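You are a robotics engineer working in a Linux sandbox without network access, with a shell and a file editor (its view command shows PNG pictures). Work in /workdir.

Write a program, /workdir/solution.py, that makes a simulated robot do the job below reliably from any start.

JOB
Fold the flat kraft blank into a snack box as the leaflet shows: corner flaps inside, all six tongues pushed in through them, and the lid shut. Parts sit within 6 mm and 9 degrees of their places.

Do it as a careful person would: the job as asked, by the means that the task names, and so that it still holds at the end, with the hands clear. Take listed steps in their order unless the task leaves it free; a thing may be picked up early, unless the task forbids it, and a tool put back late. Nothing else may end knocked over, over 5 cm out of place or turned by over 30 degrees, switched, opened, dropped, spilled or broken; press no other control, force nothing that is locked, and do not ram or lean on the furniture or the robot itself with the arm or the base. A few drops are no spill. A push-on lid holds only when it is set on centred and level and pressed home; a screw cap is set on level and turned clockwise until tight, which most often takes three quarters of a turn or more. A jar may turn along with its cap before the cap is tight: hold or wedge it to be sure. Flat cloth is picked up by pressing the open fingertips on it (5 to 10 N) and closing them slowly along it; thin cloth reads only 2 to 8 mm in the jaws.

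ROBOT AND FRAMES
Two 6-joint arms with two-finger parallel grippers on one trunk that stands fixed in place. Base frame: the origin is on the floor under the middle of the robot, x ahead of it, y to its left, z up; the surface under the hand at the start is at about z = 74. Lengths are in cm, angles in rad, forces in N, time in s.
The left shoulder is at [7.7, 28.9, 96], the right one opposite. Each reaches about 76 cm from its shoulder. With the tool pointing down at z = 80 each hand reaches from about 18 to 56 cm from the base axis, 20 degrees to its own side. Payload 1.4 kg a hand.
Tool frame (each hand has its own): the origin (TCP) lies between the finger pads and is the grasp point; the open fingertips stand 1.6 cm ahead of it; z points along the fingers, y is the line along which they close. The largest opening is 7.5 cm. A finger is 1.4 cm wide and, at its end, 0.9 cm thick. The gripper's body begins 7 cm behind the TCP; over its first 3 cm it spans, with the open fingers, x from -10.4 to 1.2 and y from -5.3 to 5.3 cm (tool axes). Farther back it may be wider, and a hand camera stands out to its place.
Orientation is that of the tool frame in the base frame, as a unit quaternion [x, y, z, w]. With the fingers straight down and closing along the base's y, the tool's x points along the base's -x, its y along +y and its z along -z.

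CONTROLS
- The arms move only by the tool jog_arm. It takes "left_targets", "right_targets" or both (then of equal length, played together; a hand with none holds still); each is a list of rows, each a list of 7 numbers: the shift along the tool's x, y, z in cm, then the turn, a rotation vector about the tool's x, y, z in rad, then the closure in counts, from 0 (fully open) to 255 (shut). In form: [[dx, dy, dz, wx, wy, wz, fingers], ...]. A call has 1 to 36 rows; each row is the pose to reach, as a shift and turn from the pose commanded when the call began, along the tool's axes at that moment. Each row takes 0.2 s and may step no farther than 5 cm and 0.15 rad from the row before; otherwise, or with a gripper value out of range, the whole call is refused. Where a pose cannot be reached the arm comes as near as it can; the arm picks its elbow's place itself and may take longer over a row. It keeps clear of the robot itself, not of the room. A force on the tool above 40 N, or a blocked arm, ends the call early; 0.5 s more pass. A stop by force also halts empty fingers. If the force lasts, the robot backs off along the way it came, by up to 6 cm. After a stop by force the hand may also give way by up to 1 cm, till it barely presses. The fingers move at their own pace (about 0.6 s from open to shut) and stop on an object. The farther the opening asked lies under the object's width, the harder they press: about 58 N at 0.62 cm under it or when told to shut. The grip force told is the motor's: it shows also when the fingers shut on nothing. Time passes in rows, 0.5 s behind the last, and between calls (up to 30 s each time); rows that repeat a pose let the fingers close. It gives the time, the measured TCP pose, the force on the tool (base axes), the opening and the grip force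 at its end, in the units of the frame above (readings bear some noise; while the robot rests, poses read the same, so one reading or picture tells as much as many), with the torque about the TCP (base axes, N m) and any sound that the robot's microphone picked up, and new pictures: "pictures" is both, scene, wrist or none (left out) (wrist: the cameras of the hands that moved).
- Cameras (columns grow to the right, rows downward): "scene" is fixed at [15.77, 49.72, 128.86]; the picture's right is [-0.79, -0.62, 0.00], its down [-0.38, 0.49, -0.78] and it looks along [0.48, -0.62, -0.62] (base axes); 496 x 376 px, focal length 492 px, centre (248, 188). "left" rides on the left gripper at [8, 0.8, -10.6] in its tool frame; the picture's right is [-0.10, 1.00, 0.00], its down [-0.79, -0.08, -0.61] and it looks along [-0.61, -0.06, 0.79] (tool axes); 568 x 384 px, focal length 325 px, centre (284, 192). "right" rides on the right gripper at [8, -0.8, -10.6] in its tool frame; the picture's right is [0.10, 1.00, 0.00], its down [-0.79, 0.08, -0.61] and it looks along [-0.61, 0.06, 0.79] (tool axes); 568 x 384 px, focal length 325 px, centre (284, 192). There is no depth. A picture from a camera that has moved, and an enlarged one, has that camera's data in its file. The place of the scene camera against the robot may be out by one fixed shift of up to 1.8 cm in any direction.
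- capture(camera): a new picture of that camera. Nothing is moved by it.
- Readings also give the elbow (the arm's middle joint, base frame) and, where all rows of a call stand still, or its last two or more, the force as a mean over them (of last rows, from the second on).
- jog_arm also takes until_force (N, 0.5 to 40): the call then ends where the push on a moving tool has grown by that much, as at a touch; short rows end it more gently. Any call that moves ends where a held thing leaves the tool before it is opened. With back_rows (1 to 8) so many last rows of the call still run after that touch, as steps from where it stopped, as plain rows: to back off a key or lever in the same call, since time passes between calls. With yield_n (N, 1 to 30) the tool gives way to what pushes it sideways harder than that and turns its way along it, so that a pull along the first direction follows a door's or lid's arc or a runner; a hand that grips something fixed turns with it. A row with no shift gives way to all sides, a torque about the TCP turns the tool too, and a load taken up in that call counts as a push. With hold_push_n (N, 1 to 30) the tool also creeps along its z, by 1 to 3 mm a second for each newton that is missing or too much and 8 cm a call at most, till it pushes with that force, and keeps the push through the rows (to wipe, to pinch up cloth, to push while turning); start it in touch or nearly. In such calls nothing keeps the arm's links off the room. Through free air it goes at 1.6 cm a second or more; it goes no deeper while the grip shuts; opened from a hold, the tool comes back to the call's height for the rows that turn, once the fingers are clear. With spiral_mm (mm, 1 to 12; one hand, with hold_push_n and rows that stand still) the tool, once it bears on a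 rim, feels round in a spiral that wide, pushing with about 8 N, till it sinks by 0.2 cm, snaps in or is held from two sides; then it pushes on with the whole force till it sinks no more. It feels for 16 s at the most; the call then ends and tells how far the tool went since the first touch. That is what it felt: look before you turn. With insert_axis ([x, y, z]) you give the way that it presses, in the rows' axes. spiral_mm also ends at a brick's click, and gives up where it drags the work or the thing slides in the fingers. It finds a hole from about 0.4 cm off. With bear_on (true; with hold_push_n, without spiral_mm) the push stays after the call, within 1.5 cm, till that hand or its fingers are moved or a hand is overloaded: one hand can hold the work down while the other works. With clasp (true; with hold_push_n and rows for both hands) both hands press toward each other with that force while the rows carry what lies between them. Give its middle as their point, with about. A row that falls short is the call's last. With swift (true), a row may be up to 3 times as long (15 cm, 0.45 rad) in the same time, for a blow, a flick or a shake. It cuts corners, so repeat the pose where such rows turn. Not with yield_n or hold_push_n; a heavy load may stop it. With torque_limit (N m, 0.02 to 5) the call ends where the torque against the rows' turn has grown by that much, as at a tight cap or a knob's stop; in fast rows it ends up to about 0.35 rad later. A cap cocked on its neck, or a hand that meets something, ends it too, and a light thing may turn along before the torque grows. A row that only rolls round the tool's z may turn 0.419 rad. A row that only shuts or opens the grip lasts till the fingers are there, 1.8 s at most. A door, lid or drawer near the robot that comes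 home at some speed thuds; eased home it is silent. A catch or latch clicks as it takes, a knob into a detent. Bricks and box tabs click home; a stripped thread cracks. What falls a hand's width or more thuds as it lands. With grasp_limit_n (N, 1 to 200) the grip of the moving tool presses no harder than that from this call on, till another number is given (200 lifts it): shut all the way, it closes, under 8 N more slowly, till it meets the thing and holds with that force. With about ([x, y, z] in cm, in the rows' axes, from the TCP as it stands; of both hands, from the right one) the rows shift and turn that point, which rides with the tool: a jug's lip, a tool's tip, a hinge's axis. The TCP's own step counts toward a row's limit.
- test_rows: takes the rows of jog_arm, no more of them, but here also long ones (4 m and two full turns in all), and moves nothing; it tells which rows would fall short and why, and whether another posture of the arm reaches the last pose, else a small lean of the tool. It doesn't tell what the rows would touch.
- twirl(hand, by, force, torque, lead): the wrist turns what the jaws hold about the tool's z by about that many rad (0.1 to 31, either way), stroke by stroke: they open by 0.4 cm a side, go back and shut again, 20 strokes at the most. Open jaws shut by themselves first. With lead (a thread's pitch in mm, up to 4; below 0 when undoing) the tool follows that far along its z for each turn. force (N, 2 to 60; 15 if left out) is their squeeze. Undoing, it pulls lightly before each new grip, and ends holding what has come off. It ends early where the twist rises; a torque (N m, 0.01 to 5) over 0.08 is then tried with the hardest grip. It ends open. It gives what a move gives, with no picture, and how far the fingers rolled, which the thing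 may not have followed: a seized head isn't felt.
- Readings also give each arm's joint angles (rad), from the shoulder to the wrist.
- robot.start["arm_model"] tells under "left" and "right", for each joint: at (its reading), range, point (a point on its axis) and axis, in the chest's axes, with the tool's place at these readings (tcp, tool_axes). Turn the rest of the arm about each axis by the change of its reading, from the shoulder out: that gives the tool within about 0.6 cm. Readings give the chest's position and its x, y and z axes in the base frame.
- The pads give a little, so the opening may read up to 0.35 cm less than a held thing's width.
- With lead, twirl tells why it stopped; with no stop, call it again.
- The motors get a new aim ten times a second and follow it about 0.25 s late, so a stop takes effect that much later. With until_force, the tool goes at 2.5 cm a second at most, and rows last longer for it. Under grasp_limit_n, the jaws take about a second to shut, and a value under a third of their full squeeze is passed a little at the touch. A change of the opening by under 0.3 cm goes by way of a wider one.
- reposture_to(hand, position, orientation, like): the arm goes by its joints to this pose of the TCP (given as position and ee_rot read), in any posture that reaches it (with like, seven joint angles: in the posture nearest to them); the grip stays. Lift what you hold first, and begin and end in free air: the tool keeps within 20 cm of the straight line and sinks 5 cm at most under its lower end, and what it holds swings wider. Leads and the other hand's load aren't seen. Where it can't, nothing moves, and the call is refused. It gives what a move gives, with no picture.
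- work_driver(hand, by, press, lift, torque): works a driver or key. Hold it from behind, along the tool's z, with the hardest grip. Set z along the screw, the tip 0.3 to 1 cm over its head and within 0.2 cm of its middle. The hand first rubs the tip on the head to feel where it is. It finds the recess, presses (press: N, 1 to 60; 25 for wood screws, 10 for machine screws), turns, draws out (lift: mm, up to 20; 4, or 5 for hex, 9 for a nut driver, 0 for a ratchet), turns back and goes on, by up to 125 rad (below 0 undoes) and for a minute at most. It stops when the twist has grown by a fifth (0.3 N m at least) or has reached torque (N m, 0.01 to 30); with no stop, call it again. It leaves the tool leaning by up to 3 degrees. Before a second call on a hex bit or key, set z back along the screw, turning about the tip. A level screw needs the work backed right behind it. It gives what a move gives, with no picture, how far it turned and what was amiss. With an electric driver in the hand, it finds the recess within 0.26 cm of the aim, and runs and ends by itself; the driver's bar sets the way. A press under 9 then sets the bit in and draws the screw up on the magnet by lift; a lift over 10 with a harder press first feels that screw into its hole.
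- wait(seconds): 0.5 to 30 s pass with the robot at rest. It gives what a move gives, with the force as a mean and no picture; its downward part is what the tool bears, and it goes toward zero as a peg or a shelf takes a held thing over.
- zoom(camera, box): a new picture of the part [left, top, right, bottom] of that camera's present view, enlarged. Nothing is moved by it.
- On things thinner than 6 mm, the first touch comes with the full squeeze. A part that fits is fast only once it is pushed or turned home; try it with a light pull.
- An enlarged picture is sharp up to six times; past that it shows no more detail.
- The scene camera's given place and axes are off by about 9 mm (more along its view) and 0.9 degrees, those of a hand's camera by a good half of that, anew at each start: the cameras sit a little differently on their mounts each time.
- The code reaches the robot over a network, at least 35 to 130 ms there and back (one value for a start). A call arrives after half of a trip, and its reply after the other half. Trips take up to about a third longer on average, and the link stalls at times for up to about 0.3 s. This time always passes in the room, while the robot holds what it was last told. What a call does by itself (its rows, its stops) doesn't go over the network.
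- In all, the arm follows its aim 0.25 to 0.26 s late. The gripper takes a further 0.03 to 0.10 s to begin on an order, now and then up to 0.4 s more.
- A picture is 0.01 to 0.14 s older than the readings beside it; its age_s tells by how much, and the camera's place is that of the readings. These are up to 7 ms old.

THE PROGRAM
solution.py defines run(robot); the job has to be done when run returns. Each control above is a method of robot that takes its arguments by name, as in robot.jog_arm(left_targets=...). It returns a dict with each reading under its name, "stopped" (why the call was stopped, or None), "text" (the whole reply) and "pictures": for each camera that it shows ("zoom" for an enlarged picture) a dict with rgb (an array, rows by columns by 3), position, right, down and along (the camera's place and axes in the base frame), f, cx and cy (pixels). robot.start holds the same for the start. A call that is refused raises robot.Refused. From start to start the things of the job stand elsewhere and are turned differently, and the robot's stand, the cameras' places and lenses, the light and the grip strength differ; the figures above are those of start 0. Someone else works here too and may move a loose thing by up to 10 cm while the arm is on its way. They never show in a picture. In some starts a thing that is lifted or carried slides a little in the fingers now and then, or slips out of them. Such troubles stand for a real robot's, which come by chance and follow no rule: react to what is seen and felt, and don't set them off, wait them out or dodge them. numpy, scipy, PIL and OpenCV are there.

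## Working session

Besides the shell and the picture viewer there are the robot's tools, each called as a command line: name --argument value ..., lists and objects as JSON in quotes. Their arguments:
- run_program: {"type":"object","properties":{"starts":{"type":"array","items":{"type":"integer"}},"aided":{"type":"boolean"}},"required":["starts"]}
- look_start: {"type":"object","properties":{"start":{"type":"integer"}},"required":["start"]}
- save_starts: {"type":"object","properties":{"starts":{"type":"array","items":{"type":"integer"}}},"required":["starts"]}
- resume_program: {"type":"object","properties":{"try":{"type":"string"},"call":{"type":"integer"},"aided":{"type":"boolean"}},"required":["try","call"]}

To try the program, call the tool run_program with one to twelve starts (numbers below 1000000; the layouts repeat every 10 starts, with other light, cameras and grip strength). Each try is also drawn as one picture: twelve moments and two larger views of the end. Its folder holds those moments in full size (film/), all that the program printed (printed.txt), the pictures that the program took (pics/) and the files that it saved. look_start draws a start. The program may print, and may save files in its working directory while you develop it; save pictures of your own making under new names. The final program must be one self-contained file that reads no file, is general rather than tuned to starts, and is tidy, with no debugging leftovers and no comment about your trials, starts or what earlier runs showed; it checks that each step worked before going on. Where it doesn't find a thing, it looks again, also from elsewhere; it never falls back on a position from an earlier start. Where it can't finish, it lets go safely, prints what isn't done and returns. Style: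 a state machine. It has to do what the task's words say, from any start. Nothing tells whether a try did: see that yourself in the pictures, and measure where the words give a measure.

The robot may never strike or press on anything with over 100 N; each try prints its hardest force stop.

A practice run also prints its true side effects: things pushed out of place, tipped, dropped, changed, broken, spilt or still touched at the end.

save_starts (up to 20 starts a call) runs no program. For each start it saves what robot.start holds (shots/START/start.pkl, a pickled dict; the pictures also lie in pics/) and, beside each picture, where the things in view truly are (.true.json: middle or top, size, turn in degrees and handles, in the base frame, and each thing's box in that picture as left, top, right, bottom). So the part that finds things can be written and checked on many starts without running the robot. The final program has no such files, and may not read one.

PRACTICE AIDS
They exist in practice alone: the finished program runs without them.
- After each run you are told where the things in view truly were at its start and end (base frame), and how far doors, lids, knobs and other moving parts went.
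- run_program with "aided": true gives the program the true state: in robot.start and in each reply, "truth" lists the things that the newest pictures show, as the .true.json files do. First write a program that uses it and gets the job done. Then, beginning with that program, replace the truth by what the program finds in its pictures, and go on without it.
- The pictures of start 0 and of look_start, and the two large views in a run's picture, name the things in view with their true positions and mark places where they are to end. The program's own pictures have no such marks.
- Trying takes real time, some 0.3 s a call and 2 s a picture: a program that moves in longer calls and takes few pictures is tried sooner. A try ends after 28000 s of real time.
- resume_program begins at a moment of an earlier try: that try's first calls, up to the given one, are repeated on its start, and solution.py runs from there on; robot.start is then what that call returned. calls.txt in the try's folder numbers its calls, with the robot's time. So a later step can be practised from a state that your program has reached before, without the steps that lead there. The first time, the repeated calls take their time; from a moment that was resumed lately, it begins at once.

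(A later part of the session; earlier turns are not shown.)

```bash
cd /workdir; cat src/e_motion.py src/f_calib.py src/g_plan.py
```

```text
from d_vision import *  # DEV

# ---------------------------------------------------------------- moving

SHUT, OPEN, WIDEST = 0.0, 7.5, 7.5
FRICTION = vec(2, 5.5, 3.5, 4.5, 3.5, 3.3) / 1000  # How far each joint trails its command, in rad.
STIFFNESS = vec(80, 80, 80, 10, 10, 10) * 100  # Of each joint, in N cm a rad.


class Trouble(Exception):
    """A step did not go as planned."""


class Hand:
    """One arm: its model, what it was last told and what it last read."""

    def __init__(self, name, reply):
        self.name, self.model = name, ArmModel(1 if name == "left" else -1)
        self.read(reply)
        self.resync()
        self.gap = OPEN

    def read(self, reply):
        self.reading = Pose(reply[self.name + "_position"],
                            Rotation.from_quat(reply[self.name + "_ee_rot"]).as_matrix())
        q = np.delete(vec(*reply[self.name + "_joint angles"]), 2)
        pose, points, axes = self.model.forward(q)
        tcp = pose.backed(TIP).p
        slopes = np.cross(axes, tcp - points).T
        self.q = q + slopes.T @ np.linalg.solve(slopes @ slopes.T + 100 * np.eye(3), self.reading.p - tcp)
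        self.opening, self.force = reply[self.name + "_opening"], vec(*reply[self.name + "_force"])

    def resync(self):
        self.sent, self.goal, self.trim = self.reading, self.q, np.zeros(6)
        self.push = self.pushing = np.zeros(3)

    @property
    def pose(self):
        return self.model.true_pose(self.q)

    @property
    def target(self):
        return self.model.true_pose(self.goal)

    def joints_for(self, pose):
        q = self.model.joints_for(pose)
        if q is None:
            raise Trouble(f"the {self.name} hand cannot reach {pose.p.round(1)}")
        return q

    def row(self, q, gap):
        """Take the next aim, led by what friction holds back. Gives the TCP's pose and the closure."""
        moving = np.clip(np.abs(q - self.goal) / FRICTION, 0, 1)
        self.trim = self.trim + moving * (np.sign(q - self.goal) * FRICTION - self.trim)
        self.goal, self.gap = q, gap
        self.pushing = self.pushing + np.clip(self.push - self.pushing, -1.5, 1.5)
        lead = self.trim + self.levers(q) @ self.pushing / STIFFNESS
        return self.model.forward(q + lead)[0].backed(TIP), 255 * (1 - gap / WIDEST)

    def levers(self, q):
        pose, points, axes = self.model.forward(q)
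        return np.cross(axes, pose.p - points)

    def felt(self):
        """The force with which the fingertips push, from how far the joints trail their command."""
        behind = self.model.inverse(self.sent.backed(-TIP).p, self.sent.R) - self.trim - self.q
        return np.linalg.lstsq(self.levers(self.q), STIFFNESS * behind, rcond=None)[0]

    def line(self, poses, step=1.0, gap=None):
        """Joint angles and openings along straight lines through the poses."""
        track, last = [], self.target
        for pose in poses:
            shift, angle = last.gap(pose)
            count = max(1, int(np.ceil(max(shift / step, angle / min(0.11, 0.1 * step)))))
            track += [self.joints_for(last.toward(pose, (k + 1) / count)) for k in range(count)]
            last = pose
        return [(q, self.gap if gap is None else gap) for q in track]

    def swing(self, joints, gap=None):
        """Joint angles and openings along straight lines in joint space. The opening changes half way."""
        whole, start = [], self.goal
        for end in joints:
            count = 1
            while True:
                track = [start + (end - start) * k / count for k in range(count + 1)]
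                poses = [self.model.forward(q)[0] for q in track]
                worst = max(max(shift / 3.2, angle / 0.125) for shift, angle in map(Pose.gap, poses, poses[1:]))
                if worst <= 1:
                    break
                count = max(count + 1, int(count * worst))
            whole, start = whole + track[1:] + [end], end
        return [(q, self.gap if gap is None or 2 * k + 1 < len(whole) else gap) for k, q in enumerate(whole)]


class Rig:
    """The robot with its two hands and three cameras."""

    def __init__(self, robot):
        self.robot = robot
        self.left, self.right = self.hands = Hand("left", robot.start), Hand("right", robot.start)
        self.sounds = []
        for hand in self.hands:
            picture = robot.start["pictures"][hand.name]
            hand.model.mount = hand.reading.backed(-TIP).inv() @ stated_pose(picture)
            hand.lens = vec(picture["f"], picture["cx"], picture["cy"])

    def other(self, hand):
        return self.right if hand is self.left else self.left

    def call(self, control, **arguments):
        reply = getattr(self.robot, control)(**arguments)
        if "left_position" in reply:
            for hand in self.hands:
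                hand.read(reply)
        return reply

    def play(self, tracks, rest=0, **options):
        """Run the hands along their tracks together. A shorter track waits at its end."""
        count = max(map(len, tracks.values())) + rest
        for first in range(0, count, 36):
            targets = {}
            for hand, track in tracks.items():
                back, rows = hand.sent.inv(), []
                for k in range(first, min(first + 36, count)):
                    hand.sent, closure = hand.row(*track[min(k, len(track) - 1)])
                    shift = back @ hand.sent
                    rows.append([*map(float, shift.p), *map(float, rotvec(shift.R)), int(round(closure))])
                targets[hand.name + "_targets"] = rows
            reply = self.call("jog_arm", **targets, **options)
            if reply["stopped"] or "out of reach" in reply["text"]:
                for hand in tracks:
                    hand.resync()
                raise Trouble(f"a move ended early: {reply['stopped'] or reply['text']}")
        return reply

    def move(self, hand, *poses, step=1.0, gap=None, rest=0):
        return self.play({hand: hand.line(poses, step, gap)}, rest)

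    def swing(self, hand, pose, gap=None, rest=0):
        return self.play({hand: hand.swing([hand.joints_for(pose)], gap)}, rest)

    def grip(self, hand, gap, **options):
        return self.play({hand: [(hand.goal, gap)]}, 1, **options)

    def press(self, hand, force):
        """Let a hand that touches something push on it with this force from now on."""
        hand.push = np.array(force, float)
        self.play({hand: [(hand.goal, hand.gap)]}, int(np.abs(hand.push - hand.pushing).max() / 1.5))

    def settle(self, hand, within=0.08, tries=3):
        """Lead the command until the hand has come to its goal."""
        for _ in range(tries):
            if np.linalg.norm(hand.target.p - hand.pose.p) < within:
                break
            hand.trim = np.clip(hand.trim + 0.9 * (hand.goal - hand.q), -0.03, 0.03)
            self.play({hand: [(hand.goal, hand.gap)]})

    def picture(self, camera, box=None):
        if box is None:
            return self.call("capture", camera=camera)["pictures"][camera]
        return self.call("zoom", camera=camera, box=[int(edge) for edge in box])["pictures"]["zoom"]

    def view(self, hand, box=None):
        return View(self.picture(hand.name, box), hand.model.camera(hand.q))

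    def close_up(self, hand, point, radius):
        """An enlarged view of what lies within a radius of a point."""
        seen = hand.model.camera(hand.q).inv() @ point
        half = radius * hand.lens[0] / seen[2] * vec(1.48, 1)
        middle = np.clip(hand.lens[0] * seen[:2] / seen[2] + hand.lens[1:], half, 2 * hand.lens[1:] - half)
        return self.view(hand, np.r_[middle - half, middle + half])
from e_motion import *  # DEV

# ---------------------------------------------------------------- calibration


class Calibration:
    """Gathers what the hand cameras saw of the still blank, and fits the arm models and the blank's place to it."""

    def __init__(self, hands, card):
        self.hands, self.card = hands, card
        self.sights, self.views, self.misfit = [], [], np.inf

    def count(self, hand):
        return sum(self.hands[k] is hand for k, _, _ in self.sights)

    def add_sight(self, hand, view):
        for reach in (100,) if self.count(hand) < 3 else (0, 60):
            trial = copy(view)
            if reach:
                trial.align(self.card, reach)
            fit = Fit(self.card, [trial], STILL, {}, (1, 1, 1, 3, 3, 3), (14, 10, 7, 5, 3, 3, 2, 2))
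            hits, shown = fit.support()
            DEV.note("calib", hand.name, reach, hits, shown, fit.views[0].pose.p - view.pose.p)  # DEV
            if hits >= max(200, 0.75 * shown):
                self.sights.append((self.hands.index(hand), hand.q, self.card.pose.inv() @ fit.views[0].pose))
                self.views.append(fit.views[0])
                return self.solve()

    def solve(self):
        size = len(CAL_MEAN)
        for _ in range(3):
            rows = [np.c_[np.diag(1 / np.tile(CAL_SPREAD, 2)), np.zeros((2 * size, 3))],
                    np.c_[np.zeros((3, 2 * size)), np.eye(3) / 100]]
            misses = [(CAL_MEAN - hand.model.cal) / CAL_SPREAD for hand in self.hands] + [np.zeros(3)]
            for k, q, seen in self.sights:
                model, seen = self.hands[k].model, self.card.pose @ seen
                camera, slopes = model.camera(q), np.zeros((6, 2 * size + 3))
                slopes[:, k * size:(k + 1) * size] = model.camera_slopes(q)
                slopes[:, -3:] = -np.c_[np.eye(6)[:, :2], np.r_[np.cross(Z, seen.p - self.card.pose.p), Z]]
                weigh = np.block([[np.eye(3) / 0.07, -skew(18 * seen.R[:, 2]) / 0.07],
                                  [np.zeros((3, 3)), np.eye(3) / 0.0025]])
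                rows.append(weigh @ slopes)
                misses.append(weigh @ np.r_[seen.p - camera.p, rotvec(seen.R @ camera.R.T)])
            change = np.linalg.lstsq(np.vstack(rows), np.concatenate(misses), rcond=None)[0]
            for k, hand in enumerate(self.hands):
                hand.model.cal += change[k * size:(k + 1) * size]
            pose = self.card.pose
            self.card = self.card.moved(Pose(pose.p + (*change[-3:-1], 0), rot(Z * change[-1]) @ pose.R))
        self.misfit = np.sqrt(np.mean(np.square(misses[3:])))
        for view, (_, _, seen) in zip(self.views, self.sights):
            view.pose = self.card.pose @ seen
from f_calib import *  # DEV

# ---------------------------------------------------------------- keeping clear

TIP_HALF, TIP_THICK, TIP_LENGTH = 0.7, 0.9, 1.3
# The steps of a finger behind its tip: least x, most x, thickness, and from where to where along z.
FINGER_STEPS = ((-3.3, 0.7, 1.05, -3.0, -TIP_LENGTH), (-4.8, 0.7, 1.7, -4.7, -3.0),
                (-7.8, 0.8, 2.4, -6.4, -4.7), (-10.4, 1.0, 2.8, -8.1, -6.4))
# The body, the motor, the camera's bar and the camera: least x, most x, half width, and from where to where along z.
BODY_BLOCKS = ((-10.4, 1.2, 5.3, -11.6, -8.1), (-7.5, -1.3, 3.1, -18.0, -11.6),
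               (-1.3, 7.0, 1.5, -14.5, -11.5), (6.2, 10.8, 2.9, -15.8, -11.4))
GRID_LOW, GRID_STEP, GRID_SIZE = vec(-15, 0, -22), 0.2, (150, 55, 130)
ARM_RADII = vec(3.4, 4, 4, 4.6, 4.3, 4.3, 4.3, 5.5, 4.5, 4.5, 4.5)
BENCH = vec(14.2, 90.5)  # The front and the top of what the arms stand on.


def wanted_room(z):
    """The clearance that a part of the hand should have, by its place along the fingers."""
    return 0.3 + 0.09 * np.abs(z)


class HandShape:
    """The hand at one opening, but for its fingertips: a table of distances, and points on its surface."""

    known = {}

    @classmethod
    def of(cls, gap):
        gap = round(2 * gap) / 2
        if gap not in cls.known:
            cls.known[gap] = cls(gap)
        return cls.known[gap]

    def __init__(self, gap):
        boxes = [((x0, gap / 2, z0), (x1, gap / 2 + t, z1)) for x0, x1, t, z0, z1 in FINGER_STEPS]
        boxes += [((x0, -half, z0), (x1, half, z1)) for x0, x1, half, z0, z1 in BODY_BLOCKS]
        axes = np.ix_(*(GRID_LOW[k] + GRID_STEP * (np.arange(GRID_SIZE[k], dtype="f4") + 0.5) for k in range(3)))
        distance, skin, corners = np.inf, [], []
        for low, high in boxes:
            x, y, z = (np.maximum(low[k] - axes[k], axes[k] - high[k]) for k in range(3))
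            outside = np.sqrt(np.maximum(x, 0) ** 2 + np.maximum(y, 0) ** 2 + np.maximum(z, 0) ** 2)
            distance = np.minimum(distance, outside + np.minimum(np.maximum(np.maximum(x, y), z), 0))
            grid = np.stack(np.meshgrid(*(np.linspace(a, b, int((b - a) / 1.6) + 2) for a, b in zip(low, high))), -1)
            ends = ((grid == low) | (grid == high)).sum(-1)
            skin.append(grid[ends > 0])
            corners.append(grid[ends == 3])
        self.lack = (wanted_room(axes[2]) - distance).astype("f4").ravel()
        skin.append([(0, gap / 2 + 0.3, 0)])
        self.skin, self.corners = (np.unique(np.vstack([np.vstack(v), np.vstack(v) * (1, -1, 1)]), axis=0)
                                   for v in (skin, corners))

    def shortfall(self, p, R, points):
        """For each hand pose, by how much the nearest of the points is too near."""
        local = (points[None] - p[:, None]).astype("f4") @ R.astype("f4")
        local[..., 1] = np.abs(local[..., 1])
        cells = np.clip((local - GRID_LOW.astype("f4")) / GRID_STEP, 0, np.array(GRID_SIZE, "f4") - 1).astype("i4")
        return self.lack[(cells[..., 0] * GRID_SIZE[1] + cells[..., 1]) * GRID_SIZE[2] + cells[..., 2]].max(1, initial=-9)


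def arm_spheres(model, q, p, R):
    """The middles of spheres that cover the arm from its wrist to its shoulder."""
    angles = q - JOINT_SQUARE
    swing, pitches = -model.side * angles[:, :1], np.cumsum(angles[:, 1:4], 1).T[..., None]
    out = np.cos(swing) * X + np.sin(swing) * Y
    ahead, up = np.cos(pitches) * out - np.sin(pitches) * Z, np.sin(pitches) * out + np.cos(pitches) * Z
    wrist, shoulder = p + R @ WRIST_IN_HAND, vec(6, 30 * model.side, 96) + 2 * out
    return np.stack([wrist, wrist + 8 * ahead[2] - 0.5 * up[2], wrist + 5 * ahead[2] + 4 * up[2]]
                    + [wrist + WRIST_DROP * up[2] - 6 * k * ahead[1] for k in range(4)]
                    + [shoulder + UPPER_ARM * k / 4 * up[0] for k in (4, 3, 2, 1)], 1)


def spread_card():
    """Points over all panels, each with the distance from the fingertips within which it counts."""
    rows = []
    for name in PANELS:
        x0, x1, y0, y1 = PARTS[name][3]
        nx, ny = 4 * int((x1 - x0) / 1.4 + 1), 4 * int((y1 - y0) / 1.4 + 1)
        for i in range(nx + 1):
            for j in range(ny + 1):
                level = (i % 2 + j % 2 == 0) + (i % 4 + j % 4 == 0) + (i in (0, nx) or j in (0, ny))
                rows.append((NAMES.index(name), x0 + (x1 - x0) * i / nx, y0 + (y1 - y0) * j / ny, 0,
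                             (4.5, 9, 99, 99)[level]))
    rows = np.array(rows)
    return rows[:, 0].astype(int), rows[:, 1:4], rows[:, 4]


SKIN_PART, SKIN_POINT, SKIN_RANGE = spread_card()


def card_skin(card, near, without=()):
    R = np.array([card.frames[name].R for name in NAMES])[SKIN_PART]
    points = np.einsum("nij,nj->ni", R, SKIN_POINT) + np.array([card.frames[name].p for name in NAMES])[SKIN_PART]
    wanted = ~np.isin(SKIN_PART, [NAMES.index(name) for name in without])
    return points[wanted & (np.linalg.norm(points - near, axis=1) < SKIN_RANGE)]


class Room:
    """What one hand has to keep clear of, besides the card: the table, standing things and the other arm."""

    def __init__(self, hand, things, other=None, places=()):
        """The other arm is taken to be at all of its places, each given by joint angles and opening."""
        self.model, self.things, self.spheres = hand.model, things, np.full((len(ARM_RADII), 3), 999.0)
        for q, gap in places:
            pose = other.model.true_pose(q)
            self.things = np.vstack([self.things, pose @ HandShape.of(gap).skin])
            self.spheres = np.vstack([self.spheres, arm_spheres(other.model, q[None], pose.p[None], pose.R[None])[0]])

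    def joints(self, p, R):
        back = self.model.foot().inv()
        return self.model.inverse(back @ p, back.R @ R) - self.model.cal[ZEROS]

    def shortfall(self, q, p, R, gap, points):
        """For each pose, by how much the hand or arm comes too near to anything, in cm."""
        shape, middle = HandShape.of(gap), p.mean(0)
        points = np.vstack([points, self.things])
        points = points[np.linalg.norm(points - middle, axis=1) < 32 + np.ptp(p, axis=0).max()]
        heights = p[:, 2:] + R[:, 2] @ shape.corners.T - TABLE
        arm = arm_spheres(self.model, q, p, R)
        body = np.concatenate([arm, (p[:, None] + (R @ [(-4.4, -7.5, -1.5, 8.5), (0,) * 4,
                                                        (-14, -9, -9, -13.5)]).transpose(0, 2, 1))], 1)
        radii = np.r_[ARM_RADII, 3.5, 5.5, 5.5, 3]
        between = np.linalg.norm(body[:, :, None] - self.spheres, axis=3) - radii[:, None]
        between -= np.resize(ARM_RADII, len(self.spheres))
        near = np.linalg.norm(arm[:, :5, None] - points[::5], axis=3).min(2, initial=99) - ARM_RADII[:5]
        bench = np.linalg.norm(np.maximum(body[..., ::2] - BENCH, 0), axis=2) - radii - 3 * (np.arange(len(radii)) == 0)
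        return np.max([shape.shortfall(p, R, points), (wanted_room(shape.corners[:, 2]) - heights).max(1),
                       3 * (2 - bench.min(1)), 10 * (-1.2 - q[:, 3]),
                       1.2 - between.min((1, 2)), 1.2 - near.min(1), (2 + TABLE + ARM_RADII - arm[..., 2]).max(1)], 0)


class Touch:
    """A station of a stroke: the card as it then is, and where the hand is to be.

    The hand's point `lead` lies at the point. With a normal, the fingertips stand on the plane through the point.
    `finger` picks one finger of an open hand. The tool's axes are those of the stroke, turned by `ride`.
    The parts in `without` are meant to be touched."""

    def __init__(self, card, point, normal=None, gap=SHUT, finger=0, lead=(0, 0, 0), ride=np.eye(3), without=()):
        self.card, self.point, self.normal, self.ride = card, point, normal, ride
        self.gap, self.finger, self.without = gap, finger, without
        self.lead = vec(*lead) + finger * (gap + TIP_THICK) / 2 * Y

    def place(self, axes):
        R = self.ride @ axes
        p = self.point - R @ self.lead
        if self.normal is not None:
            half = vec(TIP_HALF, TIP_THICK / 2 if self.finger else TIP_THICK + self.gap / 2, 0)
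            p = p + (np.abs(self.normal @ R) @ half)[..., None] * self.normal
        return p, R

    def pose(self, axes=np.eye(3)):
        return Pose(*self.place(axes))


def stroke_cost(room, touches, R=np.eye(3)[None], liking=lambda R: 0):
    """The cost of a stroke with each of the tool axes R, and its worst shortfall of clearance."""
    cost, worst = np.zeros(len(R)) + liking(R), np.full(len(R), -np.inf)
    places = [touch.place(R) for touch in touches]
    joints = [room.joints(*place) for place in places]
    spare = np.min([np.minimum(q - JOINT_LOW, JOINT_HIGH - q).min(1) for q in joints], 0)
    stretch = np.min([q[:, 2] for q in joints], 0)
    cost += np.where(spare > 0.07, 3 * np.maximum(0.25 - spare, 0) + np.maximum(0.7 - stretch, 0), np.inf)
    for k in np.argsort([min(k % 3, 1) for k in range(len(touches))], kind="stable"):
        live = np.flatnonzero(cost + 3 * np.maximum(worst, 0) < np.min(cost) + 8)
        worst[np.setdiff1d(np.arange(len(R)), live)] = np.inf
        if len(live):
            touch = touches[k]
            lack = room.shortfall(joints[k][live], places[k][0][live], places[k][1][live], touch.gap,
                                  card_skin(touch.card, places[k][0][live].mean(0), touch.without))
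            worst[live] = np.maximum(worst[live], lack)
    return cost + 3 * np.maximum(worst, 0) + 0.3 * np.maximum(worst, -1), worst


def find_way(room, start, end, gap, card):
    """Joint angles from which to which the arm swings to get from start to end without touching anything."""
    model, random = room.model, np.random.default_rng(0)

    def lack(joints):
        poses = [model.true_pose(q) for q in joints]
        p, R = np.array([pose.p for pose in poses]), np.array([pose.R for pose in poses])
        points = card_skin(card, p[p[:, 2].argmin()])
        tips = p[:, None] + R[:, None, :, 1] * vec(-0.5, 0.5)[:, None] * gap
        near = np.linalg.norm(tips[:, :, None] - points, axis=3).min((1, 2))
        return np.max([room.shortfall(np.array(joints), p, R, gap, points), 1.8 - near, TABLE + 1.5 - p[:, 2]], 0)

    def free(a, b):
        count = int(np.abs(nodes[a] - nodes[b]) @ LEVERS / 1.5) + 2
        joints = nodes[a] + np.linspace(0, 1, count)[:, None] * (nodes[b] - nodes[a])
        allowed = np.max([ends[k] - np.abs(joints - nodes[k]) @ LEVERS / 12 for k in (0, 1)], 0)
        return np.all(lack(joints) < np.maximum(allowed, 0) + 0.15)

    def offer(q):
        if q is not None and lack([q])[0] < np.maximum(ends - np.abs(q - nodes[:2]) @ LEVERS / 12, 0).max():
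            nodes.append(q)

    nodes, ends = [start, end], lack([start, end]) + 0.2
    for attempt in range(7):
        for _ in range(30):
            share = random.choice([0, 1, random.uniform()], p=(0.35, 0.35, 0.3))
            near = model.true_pose(start + share * (end - start))
            reach = random.uniform(2, 9 + 4 * attempt)
            pose = near.backed(reach * random.uniform()).shifted(reach * (random.uniform() * Z + random.normal(0, 0.2, 3)))
            q = model.joints_for(Pose(pose.p, rot(random.normal(0, 0.02 * reach, 3)) @ pose.R), 0.08)
            offer(q)
            if q is not None and attempt > 1:
                offer(q - np.eye(6)[0] * random.uniform(0.1, 0.6))
        lengths = np.abs(np.array(nodes)[:, None] - nodes) @ LEVERS + 3
        if attempt == 0:
            verdicts = {}
        for pair, verdict in verdicts.items():
            lengths[pair] *= verdict
        for _ in range(150):
            before = dijkstra(lengths, indices=0, return_predecessors=True)[1]
            if before[1] < 0:
                break
            way = [1]
            while way[0]:
                way.insert(0, before[way[0]])
            for a, b in zip(way, way[1:]):
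                if (a, b) not in verdicts:
                    verdicts[a, b] = verdicts[b, a] = free(a, b)
                if not verdicts[a, b]:
                    lengths[a, b] = lengths[b, a] = 0
                    break
            else:
                return [nodes[k] for k in way[1:]]
    return None


LEVERS = vec(40, 35, 30, 22, 18, 9)  # About how far the hand moves with each joint, in cm a rad.
```

```bash
cd /workdir; cat src/h_work.py
```

```text
from g_plan import *  # DEV

# ---------------------------------------------------------------- strokes

MIRROR = np.diag([1.0, -1, 1])
ONE_FINGER = 2.5  # The opening at which one finger works alone.


def held(hand, heading, dip, roll):
    """Tool axes from the left hand's heading, dip and roll in degrees; the right hand's are their mirror image."""
    R = turn(Z, heading) @ turn(Y, dip - 90) @ DOWN @ turn(Z, roll)
    return R if hand.model.side > 0 else MIRROR @ R @ MIRROR


def grid(hand, headings, dips, rolls):
    return np.array([held(hand, heading, dip, roll) for heading in headings for dip in dips for roll in rolls])


def from_the_side(hand):
    """Tool axes with which to push toward the other hand, and how much each is disliked."""
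    return grid(hand, range(-90, -29, 15), (15, 25, 35), range(-120, 121, 30)), lambda R: hand.model.side * R[:, 1, 2]


def lower_finger(R):
    return -np.sign(R[2, 1])


def on_panel(name, along, inset):
    """A point of a panel: so far along its crease from the middle, and so far in from its outer edge."""
    _, point, way, (x0, x1, y0, y1) = PARTS[name]
    length = (x1 - x0) * abs(way[0]) + (y1 - y0) * abs(way[1])
    return vec(*point) + (length - inset) * vec(*way) + along * np.abs(way[::-1])


def bearing(card, name, point, **options):
    """The station at which the fingertips bear on the outside of a panel."""
    return Touch(card, card.at(name, point, -0.05), -card.frames[name].R[:, 2], without=(name,), **options)


def carry(card, name, point, **options):
    """The station at which the jaws lie on both sides of a panel. The stroke's axes are then the panel's own."""
    return Touch(card, card.at(name, point), ride=card.frames[name].R, without=(name,), **options)


def glide(start, goal, count, lead=1.8):
    """Poses of the card from start to goal, with the shift ahead of the turn."""
    return [Pose(start.toward(goal, min(1, lead * t)).p, start.toward(goal, t).R) for t in np.linspace(0, 1, count)]


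def pinch_axes(name, slants):
    """Axes, in a panel's frame, of jaws that take its outer edge, at these slants in degrees."""
    way = vec(*PARTS[name][2], 0)
    return np.array([turn(Z, slant) @ aim(-way, y=side * Z) for slant in slants for side in (1, -1)])


def slip_under(card, name, along, finger, depth=0.6):
    """Stations at which one finger comes down beside a panel's outer edge and slides under it."""
    def station(inset, height, **options):
        x, y, _ = card.at(name, on_panel(name, along, inset))
        return Touch(card, vec(x, y, TABLE + height), Z, ONE_FINGER, finger, **options)
    edge = card.at(name, on_panel(name, along, 0))[2] - TABLE
    low = max(0.08, edge - 1.3)
    return [station(-1.3, edge + 1.5), station(-1.3, low), station(depth, low, without=(name,))]


class Lift:
    """A stroke in which the side of the shut fingers bears on a panel's edge, lifts it and lays the panel over.

    The cards are the states that it goes through. The hand dips along the crease, and leans outward by so many
    degrees at the panel's slopes of 25, 90, 150 and 180. From the slope `upright` on, the fingertips bear on its face."""

    def __init__(self, hand, cards, name, along, dip, leans, upright=45, inset=0.8):
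        first, side, edge = cards[0], hand.model.side, on_panel(name, along, 0)
        self.out = first.pose.R @ (*PARTS[name][2], 0)
        crease = np.cross(Z, self.out)
        ahead = crease * np.sign(crease @ (1, -side, 0))
        heading = np.c_[ahead, np.cross(Z, ahead), Z]

        def slope(card):
            way = card.frames[name].R @ (*PARTS[name][2], 0)
            return np.degrees(np.arctan2(way[2], way @ self.out)) if way[2] > -0.1 or way @ self.out > 0 else 180

        def axes(card):
            return turn(crease, np.interp(slope(card), (25, 90, 150, 180), leans)) @ heading @ held(hand, 0, dip, 0)

        def on_edge(card, away=0.0, up=0.0):
            corner = (TIP_HALF, -np.sign(axes(card)[:, 1] @ self.out) * TIP_THICK / 2, 0)
            return Touch(card, card.at(name, edge) + away * self.out + (up - below) * Z, lead=corner,
                         ride=axes(card), without=(name,))

        def on_face(card):
            point = on_panel(name, along, np.interp(slope(card), (90, 120), (0.8, inset)))
            return bearing(card, name, point, ride=axes(card))

        below = np.clip(first.at(name, edge)[2] - TABLE - 0.03, 0, 0.8)
        self.on_table = below < 0.8
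        self.above, self.beside, self.begun = on_edge(first, 1.0, 2.5), on_edge(first, 1.0), on_edge(first, 0, 0.7)
        self.met = on_edge(first)
        self.rise = [on_edge(card) for card in cards if 16 < slope(card) <= upright - 20]
        self.over = [on_face(card) for card in cards if slope(card) > upright]
        self.stations = [self.beside, on_edge(first, -1.5), self.over[0]] + self.rise[::-3] + self.over[::-3]


def tongue_jaws(hand, card, tongue, bend, slant):
    """For jaws at `bend` degrees to a tongue's panel: their frame at its root (x along the fingers' way,
    z toward the finger that lies on the panel's edge), their axes, and how high that edge is in the frame."""
    panel, root, way, _ = PARTS[tongue]
    way = vec(*way, 0)
    frame = card.folded(**{tongue: bend}).frames[tongue] @ Pose((*root, 0), np.c_[way, np.cross(Z, way), Z])
    strip = np.abs(on_panel(panel, 0, 0)[0] - root[0])
    return frame, aim(X, y=-hand.model.side * Z) @ turn(Y, -slant), strip * np.sin(np.radians(bend))


def finger_corner(axes, slant, depth):
    """Where, in the frame of a tongue, a slanting finger's corner lies when it is so deep in and in the middle."""
    short, long = depth * np.tan(np.radians(slant)), depth / np.tan(np.radians(slant))
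    return depth * X + (min(long, 2 * TIP_HALF / np.cos(np.radians(slant)) - short) - short) / 2 * np.cross(axes[:, 1], X)


def tongue_clamp(hand, card, tongue, bend, slant=25, depth=0.7, gap=None, back=0.0):
    """The station at which the jaws hold the strip between a tongue's root and the panel's edge."""
    frame, axes, edge = tongue_jaws(hand, card, tongue, bend, slant)
    return Touch(card, frame @ (finger_corner(axes, slant, depth) + edge / 2 * Z), gap=gap or edge + 0.1,
                 lead=(TIP_HALF, 0, back), ride=frame.R @ axes, without=(PARTS[tongue][0],))


def tongue_poke(hand, card, tongue, angle, bend=69, slant=25, depth=0.5, back=0.0):
    """The station at which the lower finger of the open hand, at `bend` to the panel, holds a tongue at an angle."""
    frame, axes, _ = tongue_jaws(hand, card, tongue, bend, slant)
    point = tongue_jaws(hand, card, tongue, angle, slant)[0] @ finger_corner(axes, slant, depth)
    return Touch(card, point, gap=OPEN, lead=(TIP_HALF, hand.model.side * OPEN / 2, back), ride=frame.R @ axes,
                 without=(PARTS[tongue][0],))


def tongue_rule(hand, card, tongue, bend, reach, slant=25, gap=3.0):
    """The station at which one finger lies on the panel's edge like a rule and reaches so far over the tongue."""
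    frame, axes, edge = tongue_jaws(hand, card, tongue, bend, slant)
    return Touch(card, frame @ (reach, 0, edge - 0.15 - gap / 2), gap=gap, lead=(0, 0, -0.5), ride=frame.R @ axes,
                 without=(PARTS[tongue][0],))


# ---------------------------------------------------------------- the hands at the card

class Work:
    """What the hands do at the card. With the lid toward the robot, the left hand has the card's right side."""

    def __init__(self, rig, card, things):
        self.rig, self.card, self.things = rig, card, things

    def hand_at(self, name):
        return self.rig.left if name[-1] == "R" else self.rig.right

    def room(self, hand, beside=None):
        """What the hand has to keep clear of, with the other hand where it is, or at some stations."""
        other = self.rig.other(hand)
        places = [(other.goal, other.gap)] if beside is None else [(other.joints_for(p), gap) for p, gap in beside]
        return Room(hand, self.things, other, places)

    def alone(self, hand):
        return [(self.parked(self.rig.other(hand)), SHUT)]

    def choose(self, hand, touches, choices, liking=lambda R: 0, beside=None, free=False):
        """The best of some tool axes for a stroke. Where they are free and room is short, others near them are tried."""
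        room, random = self.room(hand, beside), np.random.default_rng(0)
        cost, worst = stroke_cost(room, touches, choices, liking)
        for spread in (0.1, 0.05) if free and worst[np.argmin(cost)] > 0 else ():
            choices = np.array([rot(random.normal(0, spread * (k > 0), 3)) @ R
                                for R in choices[np.argsort(cost)[:4]] for k in range(20)])
            cost, worst = stroke_cost(room, touches, choices, liking)
        best = np.argmin(cost)
        DEV.say("choose", hand, touches[0].ride @ choices[best], cost[best], worst[best])  # DEV
        if not np.isfinite(cost[best]):
            raise Trouble(f"the {hand.name} hand has no way to reach the card")
        return choices[best]

    def pick(self, hand, strokes, beside=None):
        """The best of some strokes, each given with its stations and a cost of its own."""
        room = self.room(hand, beside)
        costs = [stroke_cost(room, stations)[0][0] + cost for _, stations, cost in strokes]
        if not np.isfinite(min(costs)):
            raise Trouble(f"the {hand.name} hand has no way to reach the card")
        DEV.say("pick", hand, strokes[np.argmin(costs)][1][0].ride, min(costs), stroke_cost(room, strokes[np.argmin(costs)][1])[1][0])  # DEV
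        return strokes[np.argmin(costs)][0]

    def go(self, hand, pose, gap=SHUT):
        end = hand.joints_for(pose)
        if np.abs(end - hand.goal).max() > 1e-3 or gap != hand.gap:
            way = find_way(self.room(hand), hand.goal, end, max(gap, hand.gap), self.card)
            if way is None:
                raise Trouble(f"the {hand.name} hand finds no free way")
            self.rig.play({hand: hand.swing(way, gap)})

    def follow(self, hand, touches, axes=np.eye(3), step=1.0, rest=0):
        """Run through the stations, and take the card to be as at the last."""
        self.rig.move(hand, *[touch.pose(axes) for touch in touches], step=step, rest=rest)
        self.card = touches[-1].card

    def parked(self, hand):
        return Pose((33, 24 * hand.model.side, 90), held(hand, -20, 75, 0))

    def park(self, hand):
        self.go(hand, self.parked(hand))

    def withdraw(self, hand, distance=3.0):
        hand.push = np.zeros(3)
        self.rig.move(hand, hand.target.backed(distance), step=0.7)

    def pin(self, hand, cards, name, point, beside, force=12, choices=None, leaving=()):
        """Press on a panel that lies on the table, so that it stays there while the other hand works beside."""
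        touches = [Touch(card, card.at(name, point, 0.03), Z) for card in cards]
        if choices is None:
            choices = grid(hand, range(-90, 1, 15), (35, 45, 55, 65, 75), range(-120, 121, 30))
        axes = self.choose(hand, touches + list(leaving), choices, beside=beside, free=True)
        self.park(self.rig.other(hand))
        self.go(hand, touches[0].pose(axes).shifted(3 * Z))
        self.follow(hand, touches[:1], axes, step=0.7)
        self.rig.press(hand, -force * Z)
        return axes

    def unpin(self, hand):
        self.rig.press(hand, 0 * Z)
        self.rig.move(hand, hand.target.backed(1.5).shifted(2 * Z))

    def look_at(self, hand, point):
        eye, nominal = hand.model.camera_in_hand(), held(hand, -65, 78, 0)
        touch = Touch(self.card, point, lead=eye @ (0, -6, 28))
        axes = self.choose(hand, [touch], grid(hand, range(-95, -15, 15), (62, 70, 78, 86), (-15, 0, 15)),
                           lambda R: 2 * (3 - (R * nominal).sum((1, 2))))
        self.go(hand, touch.pose(axes))

    def vantages(self, hand, count):
        """Poses over the blank whose views tell most about the arm's model, the first from high above."""
        model, random, room = hand.model, np.random.default_rng(1), self.room(hand)
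        eye, middle, found = model.camera_in_hand(), self.card.at("back", (0, 6)), []
        for _ in range(1500):
            R = held(hand, *random.uniform((-90, 30, -120), (20, 90, 120)))
            lead = eye @ (random.uniform(20, 30) * vec(0, -0.25, 1))
            pose = Pose(middle + random.uniform(-4, 4, 3) * (1, 1, 0) - R @ lead, R)
            q = model.joints_for(pose, 0.2) if (R @ eye.R)[2, 2] < -0.5 and pose.p[2] > TABLE + 6 else None
            if q is not None and room.shortfall(q[None], pose.p[None], R[None], SHUT, np.zeros((0, 3)))[0] < -3.5:
                found.append((pose, q, model.camera_slopes(q) * CAL_SPREAD * np.repeat((10, 300), 3)[:, None]))
        known, chosen = np.eye(len(CAL_MEAN)), []
        while found and len(chosen) < count:
            gains = [np.linalg.slogdet(known + slopes.T @ slopes)[1] for _, _, slopes in found]
            chosen.append(found.pop(np.argmax(gains)))
            known += chosen[-1][2].T @ chosen[-1][2]
        poses, q = [Pose((41, 10 * model.side, 95), held(hand, -60, 80, 0))], hand.goal
        while chosen:
            pose, q, _ = chosen.pop(np.argmin([np.abs(item[1] - q) @ LEVERS for item in chosen]))
            poses.append(pose)
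        return poses

    def survey(self, focus, doubtful=()):
        """Look at the card with both hands, about a panel's middle, and fit its state."""
        views = []
        for hand in self.rig.hands:
            self.park(hand)
        for hand in self.rig.hands:
            self.look_at(hand, self.card.corners(focus).mean(0) + 2 * hand.model.side * Y)
            views.append(self.rig.view(hand))
        if DEV.fake: return  # DEV
        fit = recognise(self.card, views, doubtful)
        DEV.fitted(self, fit)  # DEV
        if fit.share() < 0.75:
            raise Trouble("the card is not to be seen")
        self.card = fit.card

    def sight(self, hand, free=()):
        """The card as this hand sees it from where it is, which takes out what its arm's model misses there."""
        view = self.rig.view(hand)
        if DEV.fake: return self.card  # DEV
        believed = view.pose
        view.align(self.card, 40)

        def refine(guess):
            return Fit(guess, [view], STILL, dict.fromkeys(free, 4), (0.5, 0.5, 0.5, 2, 2, 2))

        fit = mend(refine(self.card), refine, free)
        error = fit.views[0].pose @ believed.inv()
        DEV.sighted(self, hand, fit, error, free)  # DEV
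        if min(fit.share(), fit.share(free or NAMES)) < 0.7 or np.linalg.norm(error @ hand.pose.p - hand.pose.p) > 1.2:
            raise Trouble("the card is not where it was")
        return fit.card.moved(error.inv() @ fit.card.pose)

    def plan_lift(self, hand, cards, name, alongs=(0,), leans=(30, 45)):
        lifts = [(Lift(hand, cards, name, along, dip, (-5, lean, lean, 0)), -0.01 * lean - 0.005 * dip)
                 for along in alongs for dip in (50, 60, 70, 80) for lean in leans]
        return self.pick(hand, [(lift, lift.stations, cost) for lift, cost in lifts], self.alone(hand))

    def catch(self, hand, lift, force):
        """Bring the fingers against the panel's edge and begin to lift it. Gives how far off they met it."""
        rig = self.rig
        for down in (3, 4, 5, 4, 5) if lift.on_table else (0,):
            self.go(hand, lift.above.pose())
            rig.move(hand, lift.beside.pose(), step=0.6)
            rig.press(hand, -down * Z)
            rig.move(hand, lift.met.pose(), step=0.4)
            rig.press(hand, -down * Z - (force + 0.35 * down) * lift.out)
            offset = hand.pose.p - hand.target.p
            DEV.note("edge", down, offset @ lift.out, offset[2])  # DEV
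            if not lift.on_table:
                return np.zeros(3)
            if offset @ lift.out > -1:
                offset = np.clip(offset @ lift.out, -0.5, 0.3) * lift.out + np.clip(offset[2], -0.5, 0.5) * Z
                hand.push = 0.6 * Z - force * lift.out
                rig.move(hand, lift.begun.pose().shifted(offset), step=0.3)
                DEV.note("begun", (hand.pose.p - hand.target.p) @ lift.out, (hand.pose.p - hand.target.p)[2])  # DEV
                if (hand.pose.p - hand.target.p) @ lift.out > -1:
                    return offset
            rig.press(hand, 0 * Z)
            rig.move(hand, hand.target.shifted(2.5 * Z))
        raise Trouble("the fingers do not catch the card's edge")

    def lift(self, hand, lift, force=3.0):
        """Make a lifting stroke, up to where the fingertips come to bear on the panel's face."""
        offset = self.catch(hand, lift, force)
        hand.push = -0.8 * force * lift.out
        self.rig.move(hand, *[touch.pose().shifted(offset) for touch in lift.rise], lift.over[0].pose(), step=0.4)
        DEV.note("risen", (hand.pose.p - hand.target.p) @ lift.out, (hand.pose.p - hand.target.p)[2])  # DEV
        hand.push = 0 * Z

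    def fold(self, name, last, pin_at, flatten=None, beside=()):
        """Lay a side panel or a flap over to the last angle, so that it springs back to stand about upright."""
        hand = self.hand_at(name)
        other, before = self.rig.other(hand), self.card
        flat = before.folded(**{flatten: 0}) if flatten else before
        cards = [flat.folded(**{name: angle}) for angle in np.linspace(flat.angles[name], last, 17)]
        lift = self.plan_lift(hand, cards, name)
        self.pin(other, [flat, cards[-1]], PARTS[name][0], pin_at,
                 [(touch.pose(), touch.gap) for touch in lift.stations + list(beside)])
        self.lift(hand, lift)
        self.follow(hand, lift.over[1:], step=0.8, rest=1)
        self.rig.settle(hand)
        DEV.truth("over", name); DEV.shot(self)  # DEV
        self.rig.call("wait", seconds=4)
        rest = 0.83 * last - 38
        self.follow(hand, [touch for touch in lift.over[::-1] if touch.card.angles[name] > rest - 15])
        self.card = before.folded(**{name: rest})
        if flatten:
            self.card = self.card.folded(**{flatten: min(before.angles[flatten], 9)})
        self.withdraw(hand)

    def crease(self, tongue, rule=35):
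        """Bend an upright side wall's tongue in too far with the jaws, and smooth it back to its proper angle."""
        rig, hand, wall, before = self.rig, self.hand_at(tongue), PARTS[tongue][0], self.card
        entry = np.clip(before.angles[wall] - 34, 28, 42)
        self.go(hand, tongue_clamp(hand, before, tongue, entry, gap=ONE_FINGER, back=2.5).pose(), ONE_FINGER)
        rig.settle(hand)
        seen = self.sight(hand, [wall])
        pushed, upright = seen.folded(**{wall: 93}), seen.folded(**{wall: 79})
        self.follow(hand, [tongue_clamp(hand, seen, tongue, entry)], step=0.4, rest=1)
        rig.settle(hand)
        rig.grip(hand, SHUT, grasp_limit_n=4)
        self.follow(hand, [tongue_clamp(hand, pushed, tongue, 57)], step=0.3, rest=8)
        DEV.truth("swept", wall, tongue, hand=hand)  # DEV
        self.follow(hand, [tongue_clamp(hand, upright, tongue, 42)], step=0.3)
        rig.move(hand, tongue_rule(hand, upright, tongue, 42, -0.3).pose(), step=0.5, gap=3.0, rest=2)
        self.follow(hand, [tongue_rule(hand, upright, tongue, rule, reach) for reach in (-0.3, 1.7)], step=0.4, rest=5)
        DEV.truth("ruled", wall, tongue, hand=hand)  # DEV
        rig.grip(hand, 5.0)
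        self.withdraw(hand, 4.5)
        self.card = before.folded(**{tongue: 65, wall: 76})

    def poke(self, tongue, force=3.5):
        """Push a skirt's tongue in through the flap behind it, while the other hand holds the lip."""
        rig, hand, skirt, before = self.rig, self.hand_at(tongue), PARTS[tongue][0], self.card
        holder, inward = rig.other(hand), -hand.model.side * Y
        self.go(hand, tongue_poke(hand, before.folded(**{skirt: 90}), tongue, 0, back=2.5).pose(), OPEN)
        rig.settle(hand)
        seen = self.sight(hand, [skirt])
        upright = seen.folded(**{skirt: 90})
        first = tongue_poke(hand, seen, tongue, 0).point - tongue_poke(hand, upright, tongue, 0).point
        rig.move(hand, tongue_poke(hand, upright, tongue, 0).pose().shifted(first - 0.3 * inward), step=0.4, rest=1)
        rig.settle(hand)
        rig.press(holder, -12 * Z)
        for angle in (0, 20, 40, 55, 69):
            touch = tongue_poke(hand, upright, tongue, angle)
            share = min(1, 0.4 + angle / 30)
            hand.push = force * share * (max(0.5, np.cos(np.radians(angle))) * inward + np.sin(np.radians(angle)) * Z)
            holder.push = -12 * Z - 0.7 * (hand.push @ inward) * inward
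            rig.play({hand: hand.line([touch.pose()], 0.1), holder: [(holder.goal, SHUT)]}, 2)
            DEV.note("poke", angle, hand.pose.p - hand.target.p, holder.pose.p - holder.target.p)  # DEV
        DEV.truth("poked", "lip", skirt, tongue, "lidflap" + skirt[-1], hand=hand); DEV.shot(self)  # DEV
        rig.call("wait", seconds=2)
        hand.push, holder.push = 0 * Z, -5 * Z
        rig.play({hand: hand.line([tongue_poke(hand, upright, tongue, 45).pose()], 0.1), holder: [(holder.goal, SHUT)]}, 3)
        self.withdraw(hand)
        self.card = before.folded(**{tongue: 38})

    def gauge(self, tongue):
        """Measure a tongue from across the card, after a survey."""
        view = self.rig.close_up(self.rig.other(self.hand_at(tongue)), self.card.at(tongue, TONGUES[tongue].mean(0)), 2.5)
        if DEV.fake: return  # DEV
        DEV.store(self, view, "zoom_" + tongue)  # DEV
        self.card = self.card.folded(**{tongue: gauge_tongue(self.card, tongue, view) - 1.5})

    def pinch_stroke(self, hand, cards, name, along=0.0, depth=1.0, gap=ONE_FINGER, beside=None, slants=range(-45, 46, 15)):
        stations = [carry(card, name, on_panel(name, along, depth), gap=gap) for card in cards]
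        return stations, self.choose(hand, stations, pinch_axes(name, slants), beside=beside)

    def pinch(self, hand, stations, axes, force=8):
        """Take a panel's outer edge between the jaws and carry it through these stations."""
        self.go(hand, stations[0].pose(axes).backed(3.2), stations[0].gap)
        self.follow(hand, stations[:1], axes, 0.6)
        self.rig.grip(hand, SHUT, grasp_limit_n=force)
        self.follow(hand, stations[1:] or stations, axes, 0.8, 1)

    def let_go(self, hand):
        self.rig.grip(hand, ONE_FINGER)
        self.withdraw(hand)

    def lean_out(self, name, rest):
        """Bend an upright panel back, so that it stays at a smaller angle."""
        hand, before = self.hand_at(name), self.card
        cards = [before.folded(**{name: angle}) for angle in np.linspace(before.angles[name], rest - 13, 5)]
        self.pinch(hand, *self.pinch_stroke(hand, cards, name))
        DEV.truth("leant", name)  # DEV
        self.rig.call("wait", seconds=2)
        self.let_go(hand)
        self.card = before.folded(**{name: rest})

    def squeeze(self, force):
        """Let the hands push toward each other."""
        for hand in self.rig.hands:
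            hand.push = -force * hand.model.side * Y
        self.rig.play({hand: [(hand.goal, hand.gap)] for hand in self.rig.hands}, 4)

    def clasp(self, poses, force=3.0):
        """Take the box between both hands, by its side walls, and carry it through these poses."""
        rig, shut, ways = self.rig, self.card.folded(wallL=90, wallR=90), {}
        for side in SIDES:
            hand, wall = self.hand_at(side), "wall" + side
            stations = [bearing(shut.moved(pose), wall, on_panel(wall, 1.3, 1.3), ride=pose.R @ poses[0].R.T)
                        for pose in poses]
            axes = self.choose(hand, stations[::4], *from_the_side(hand), self.alone(hand))
            ways[hand] = [touch.pose(axes) for touch in stations]
        for hand in rig.hands:
            self.park(hand)
        for hand in rig.hands:
            self.go(hand, ways[hand][0].shifted(3 * hand.model.side * Y))
        rig.play({hand: hand.line(ways[hand][:1], 0.3) for hand in rig.hands})
        DEV.truth("clasp", "floor", "front", "wallL", "wallR", "frontflapL", "frontflapR", "backflapL", "backflapR")  # DEV
        self.squeeze(force)
        DEV.truth("squeezed", "floor", "front", "wallL", "wallR", "frontflapL", "frontflapR", "backflapL", "backflapR"); DEV.shot(self)  # DEV
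        rig.play({hand: [(hand.joints_for(pose), SHUT) for pose in ways[hand]] for hand in rig.hands}, 1)
        self.card = shut.moved(poses[-1])
        self.squeeze(0)
        rig.play({hand: hand.line([hand.target.shifted(3 * hand.model.side * Y)], 0.4) for hand in rig.hands})

    def drag(self, goal):
        """Take the flat blank by a raised panel and slide it toward a pose, as far as one grip goes."""
        rig, card, plans = self.rig, self.card, []
        path = glide(card.pose, goal, 19)
        for hand, name, along in ((rig.right, "wallL", 0), (rig.left, "wallR", 0), (rig.right, "front", -4),
                                  (rig.right, "front", 0), (rig.right, "front", 4)):
            room, point, raised = self.room(hand, self.alone(hand)), on_panel(name, along, 1.0), card.folded(**{name: 50})
            stations = [carry(raised.moved(pose), name, point, gap=ONE_FINGER) for pose in path]
            choices = pinch_axes(name, (-30, -15, 0, 15, 30))
            costs = np.maximum.accumulate([stroke_cost(room, [touch], choices)[0] for touch in stations[::2]])
            for k, axes in enumerate(choices):
                count, lying = np.sum(costs[:, k] < 1), stations[0].ride @ axes
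                if count > 1:
                    under = slip_under(card, name, along, lower_finger(lying))
                    cost = stroke_cost(room, under, lying[None])[0][0] + costs[count - 1, k] - count + 0.3 * abs(k // 2 - 2)
                    plans.append((cost, hand, name, point, axes, lying, under, stations[:2 * count - 1]))
        if not plans:
            raise Trouble("no hand can take hold of the blank")
        _, hand, name, point, axes, lying, under, stations = min(plans, key=lambda plan: plan[0])
        DEV.say("drag %s %d" % (name, len(stations)), hand, lying, 0, 0)  # DEV
        other = rig.other(hand)
        self.pin(other, [card], "floor", (-0.2 * point[0], 3),
                 [(under[1].pose(lying), ONE_FINGER), (stations[0].pose(axes), ONE_FINGER)], 8)
        self.go(hand, under[0].pose(lying), ONE_FINGER)
        self.follow(hand, under[1:2], lying, rest=1)
        rig.settle(hand)
        self.follow(hand, under[2:] + [bearing(card.folded(**{name: angle}), name, point, gap=ONE_FINGER,
                                               finger=lower_finger(lying)) for angle in (22, 30, 38)], lying, 0.6)
        self.follow(hand, stations[:1], axes, 0.6, 1)
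        rig.grip(hand, SHUT, grasp_limit_n=25)
        self.unpin(other)
        self.park(other)
        self.follow(hand, stations[1:], axes, 1.5, 1)
        DEV.shot(self)  # DEV
        self.let_go(hand)
        self.card = card.folded(**{name: 25}).moved(self.card.pose)
```

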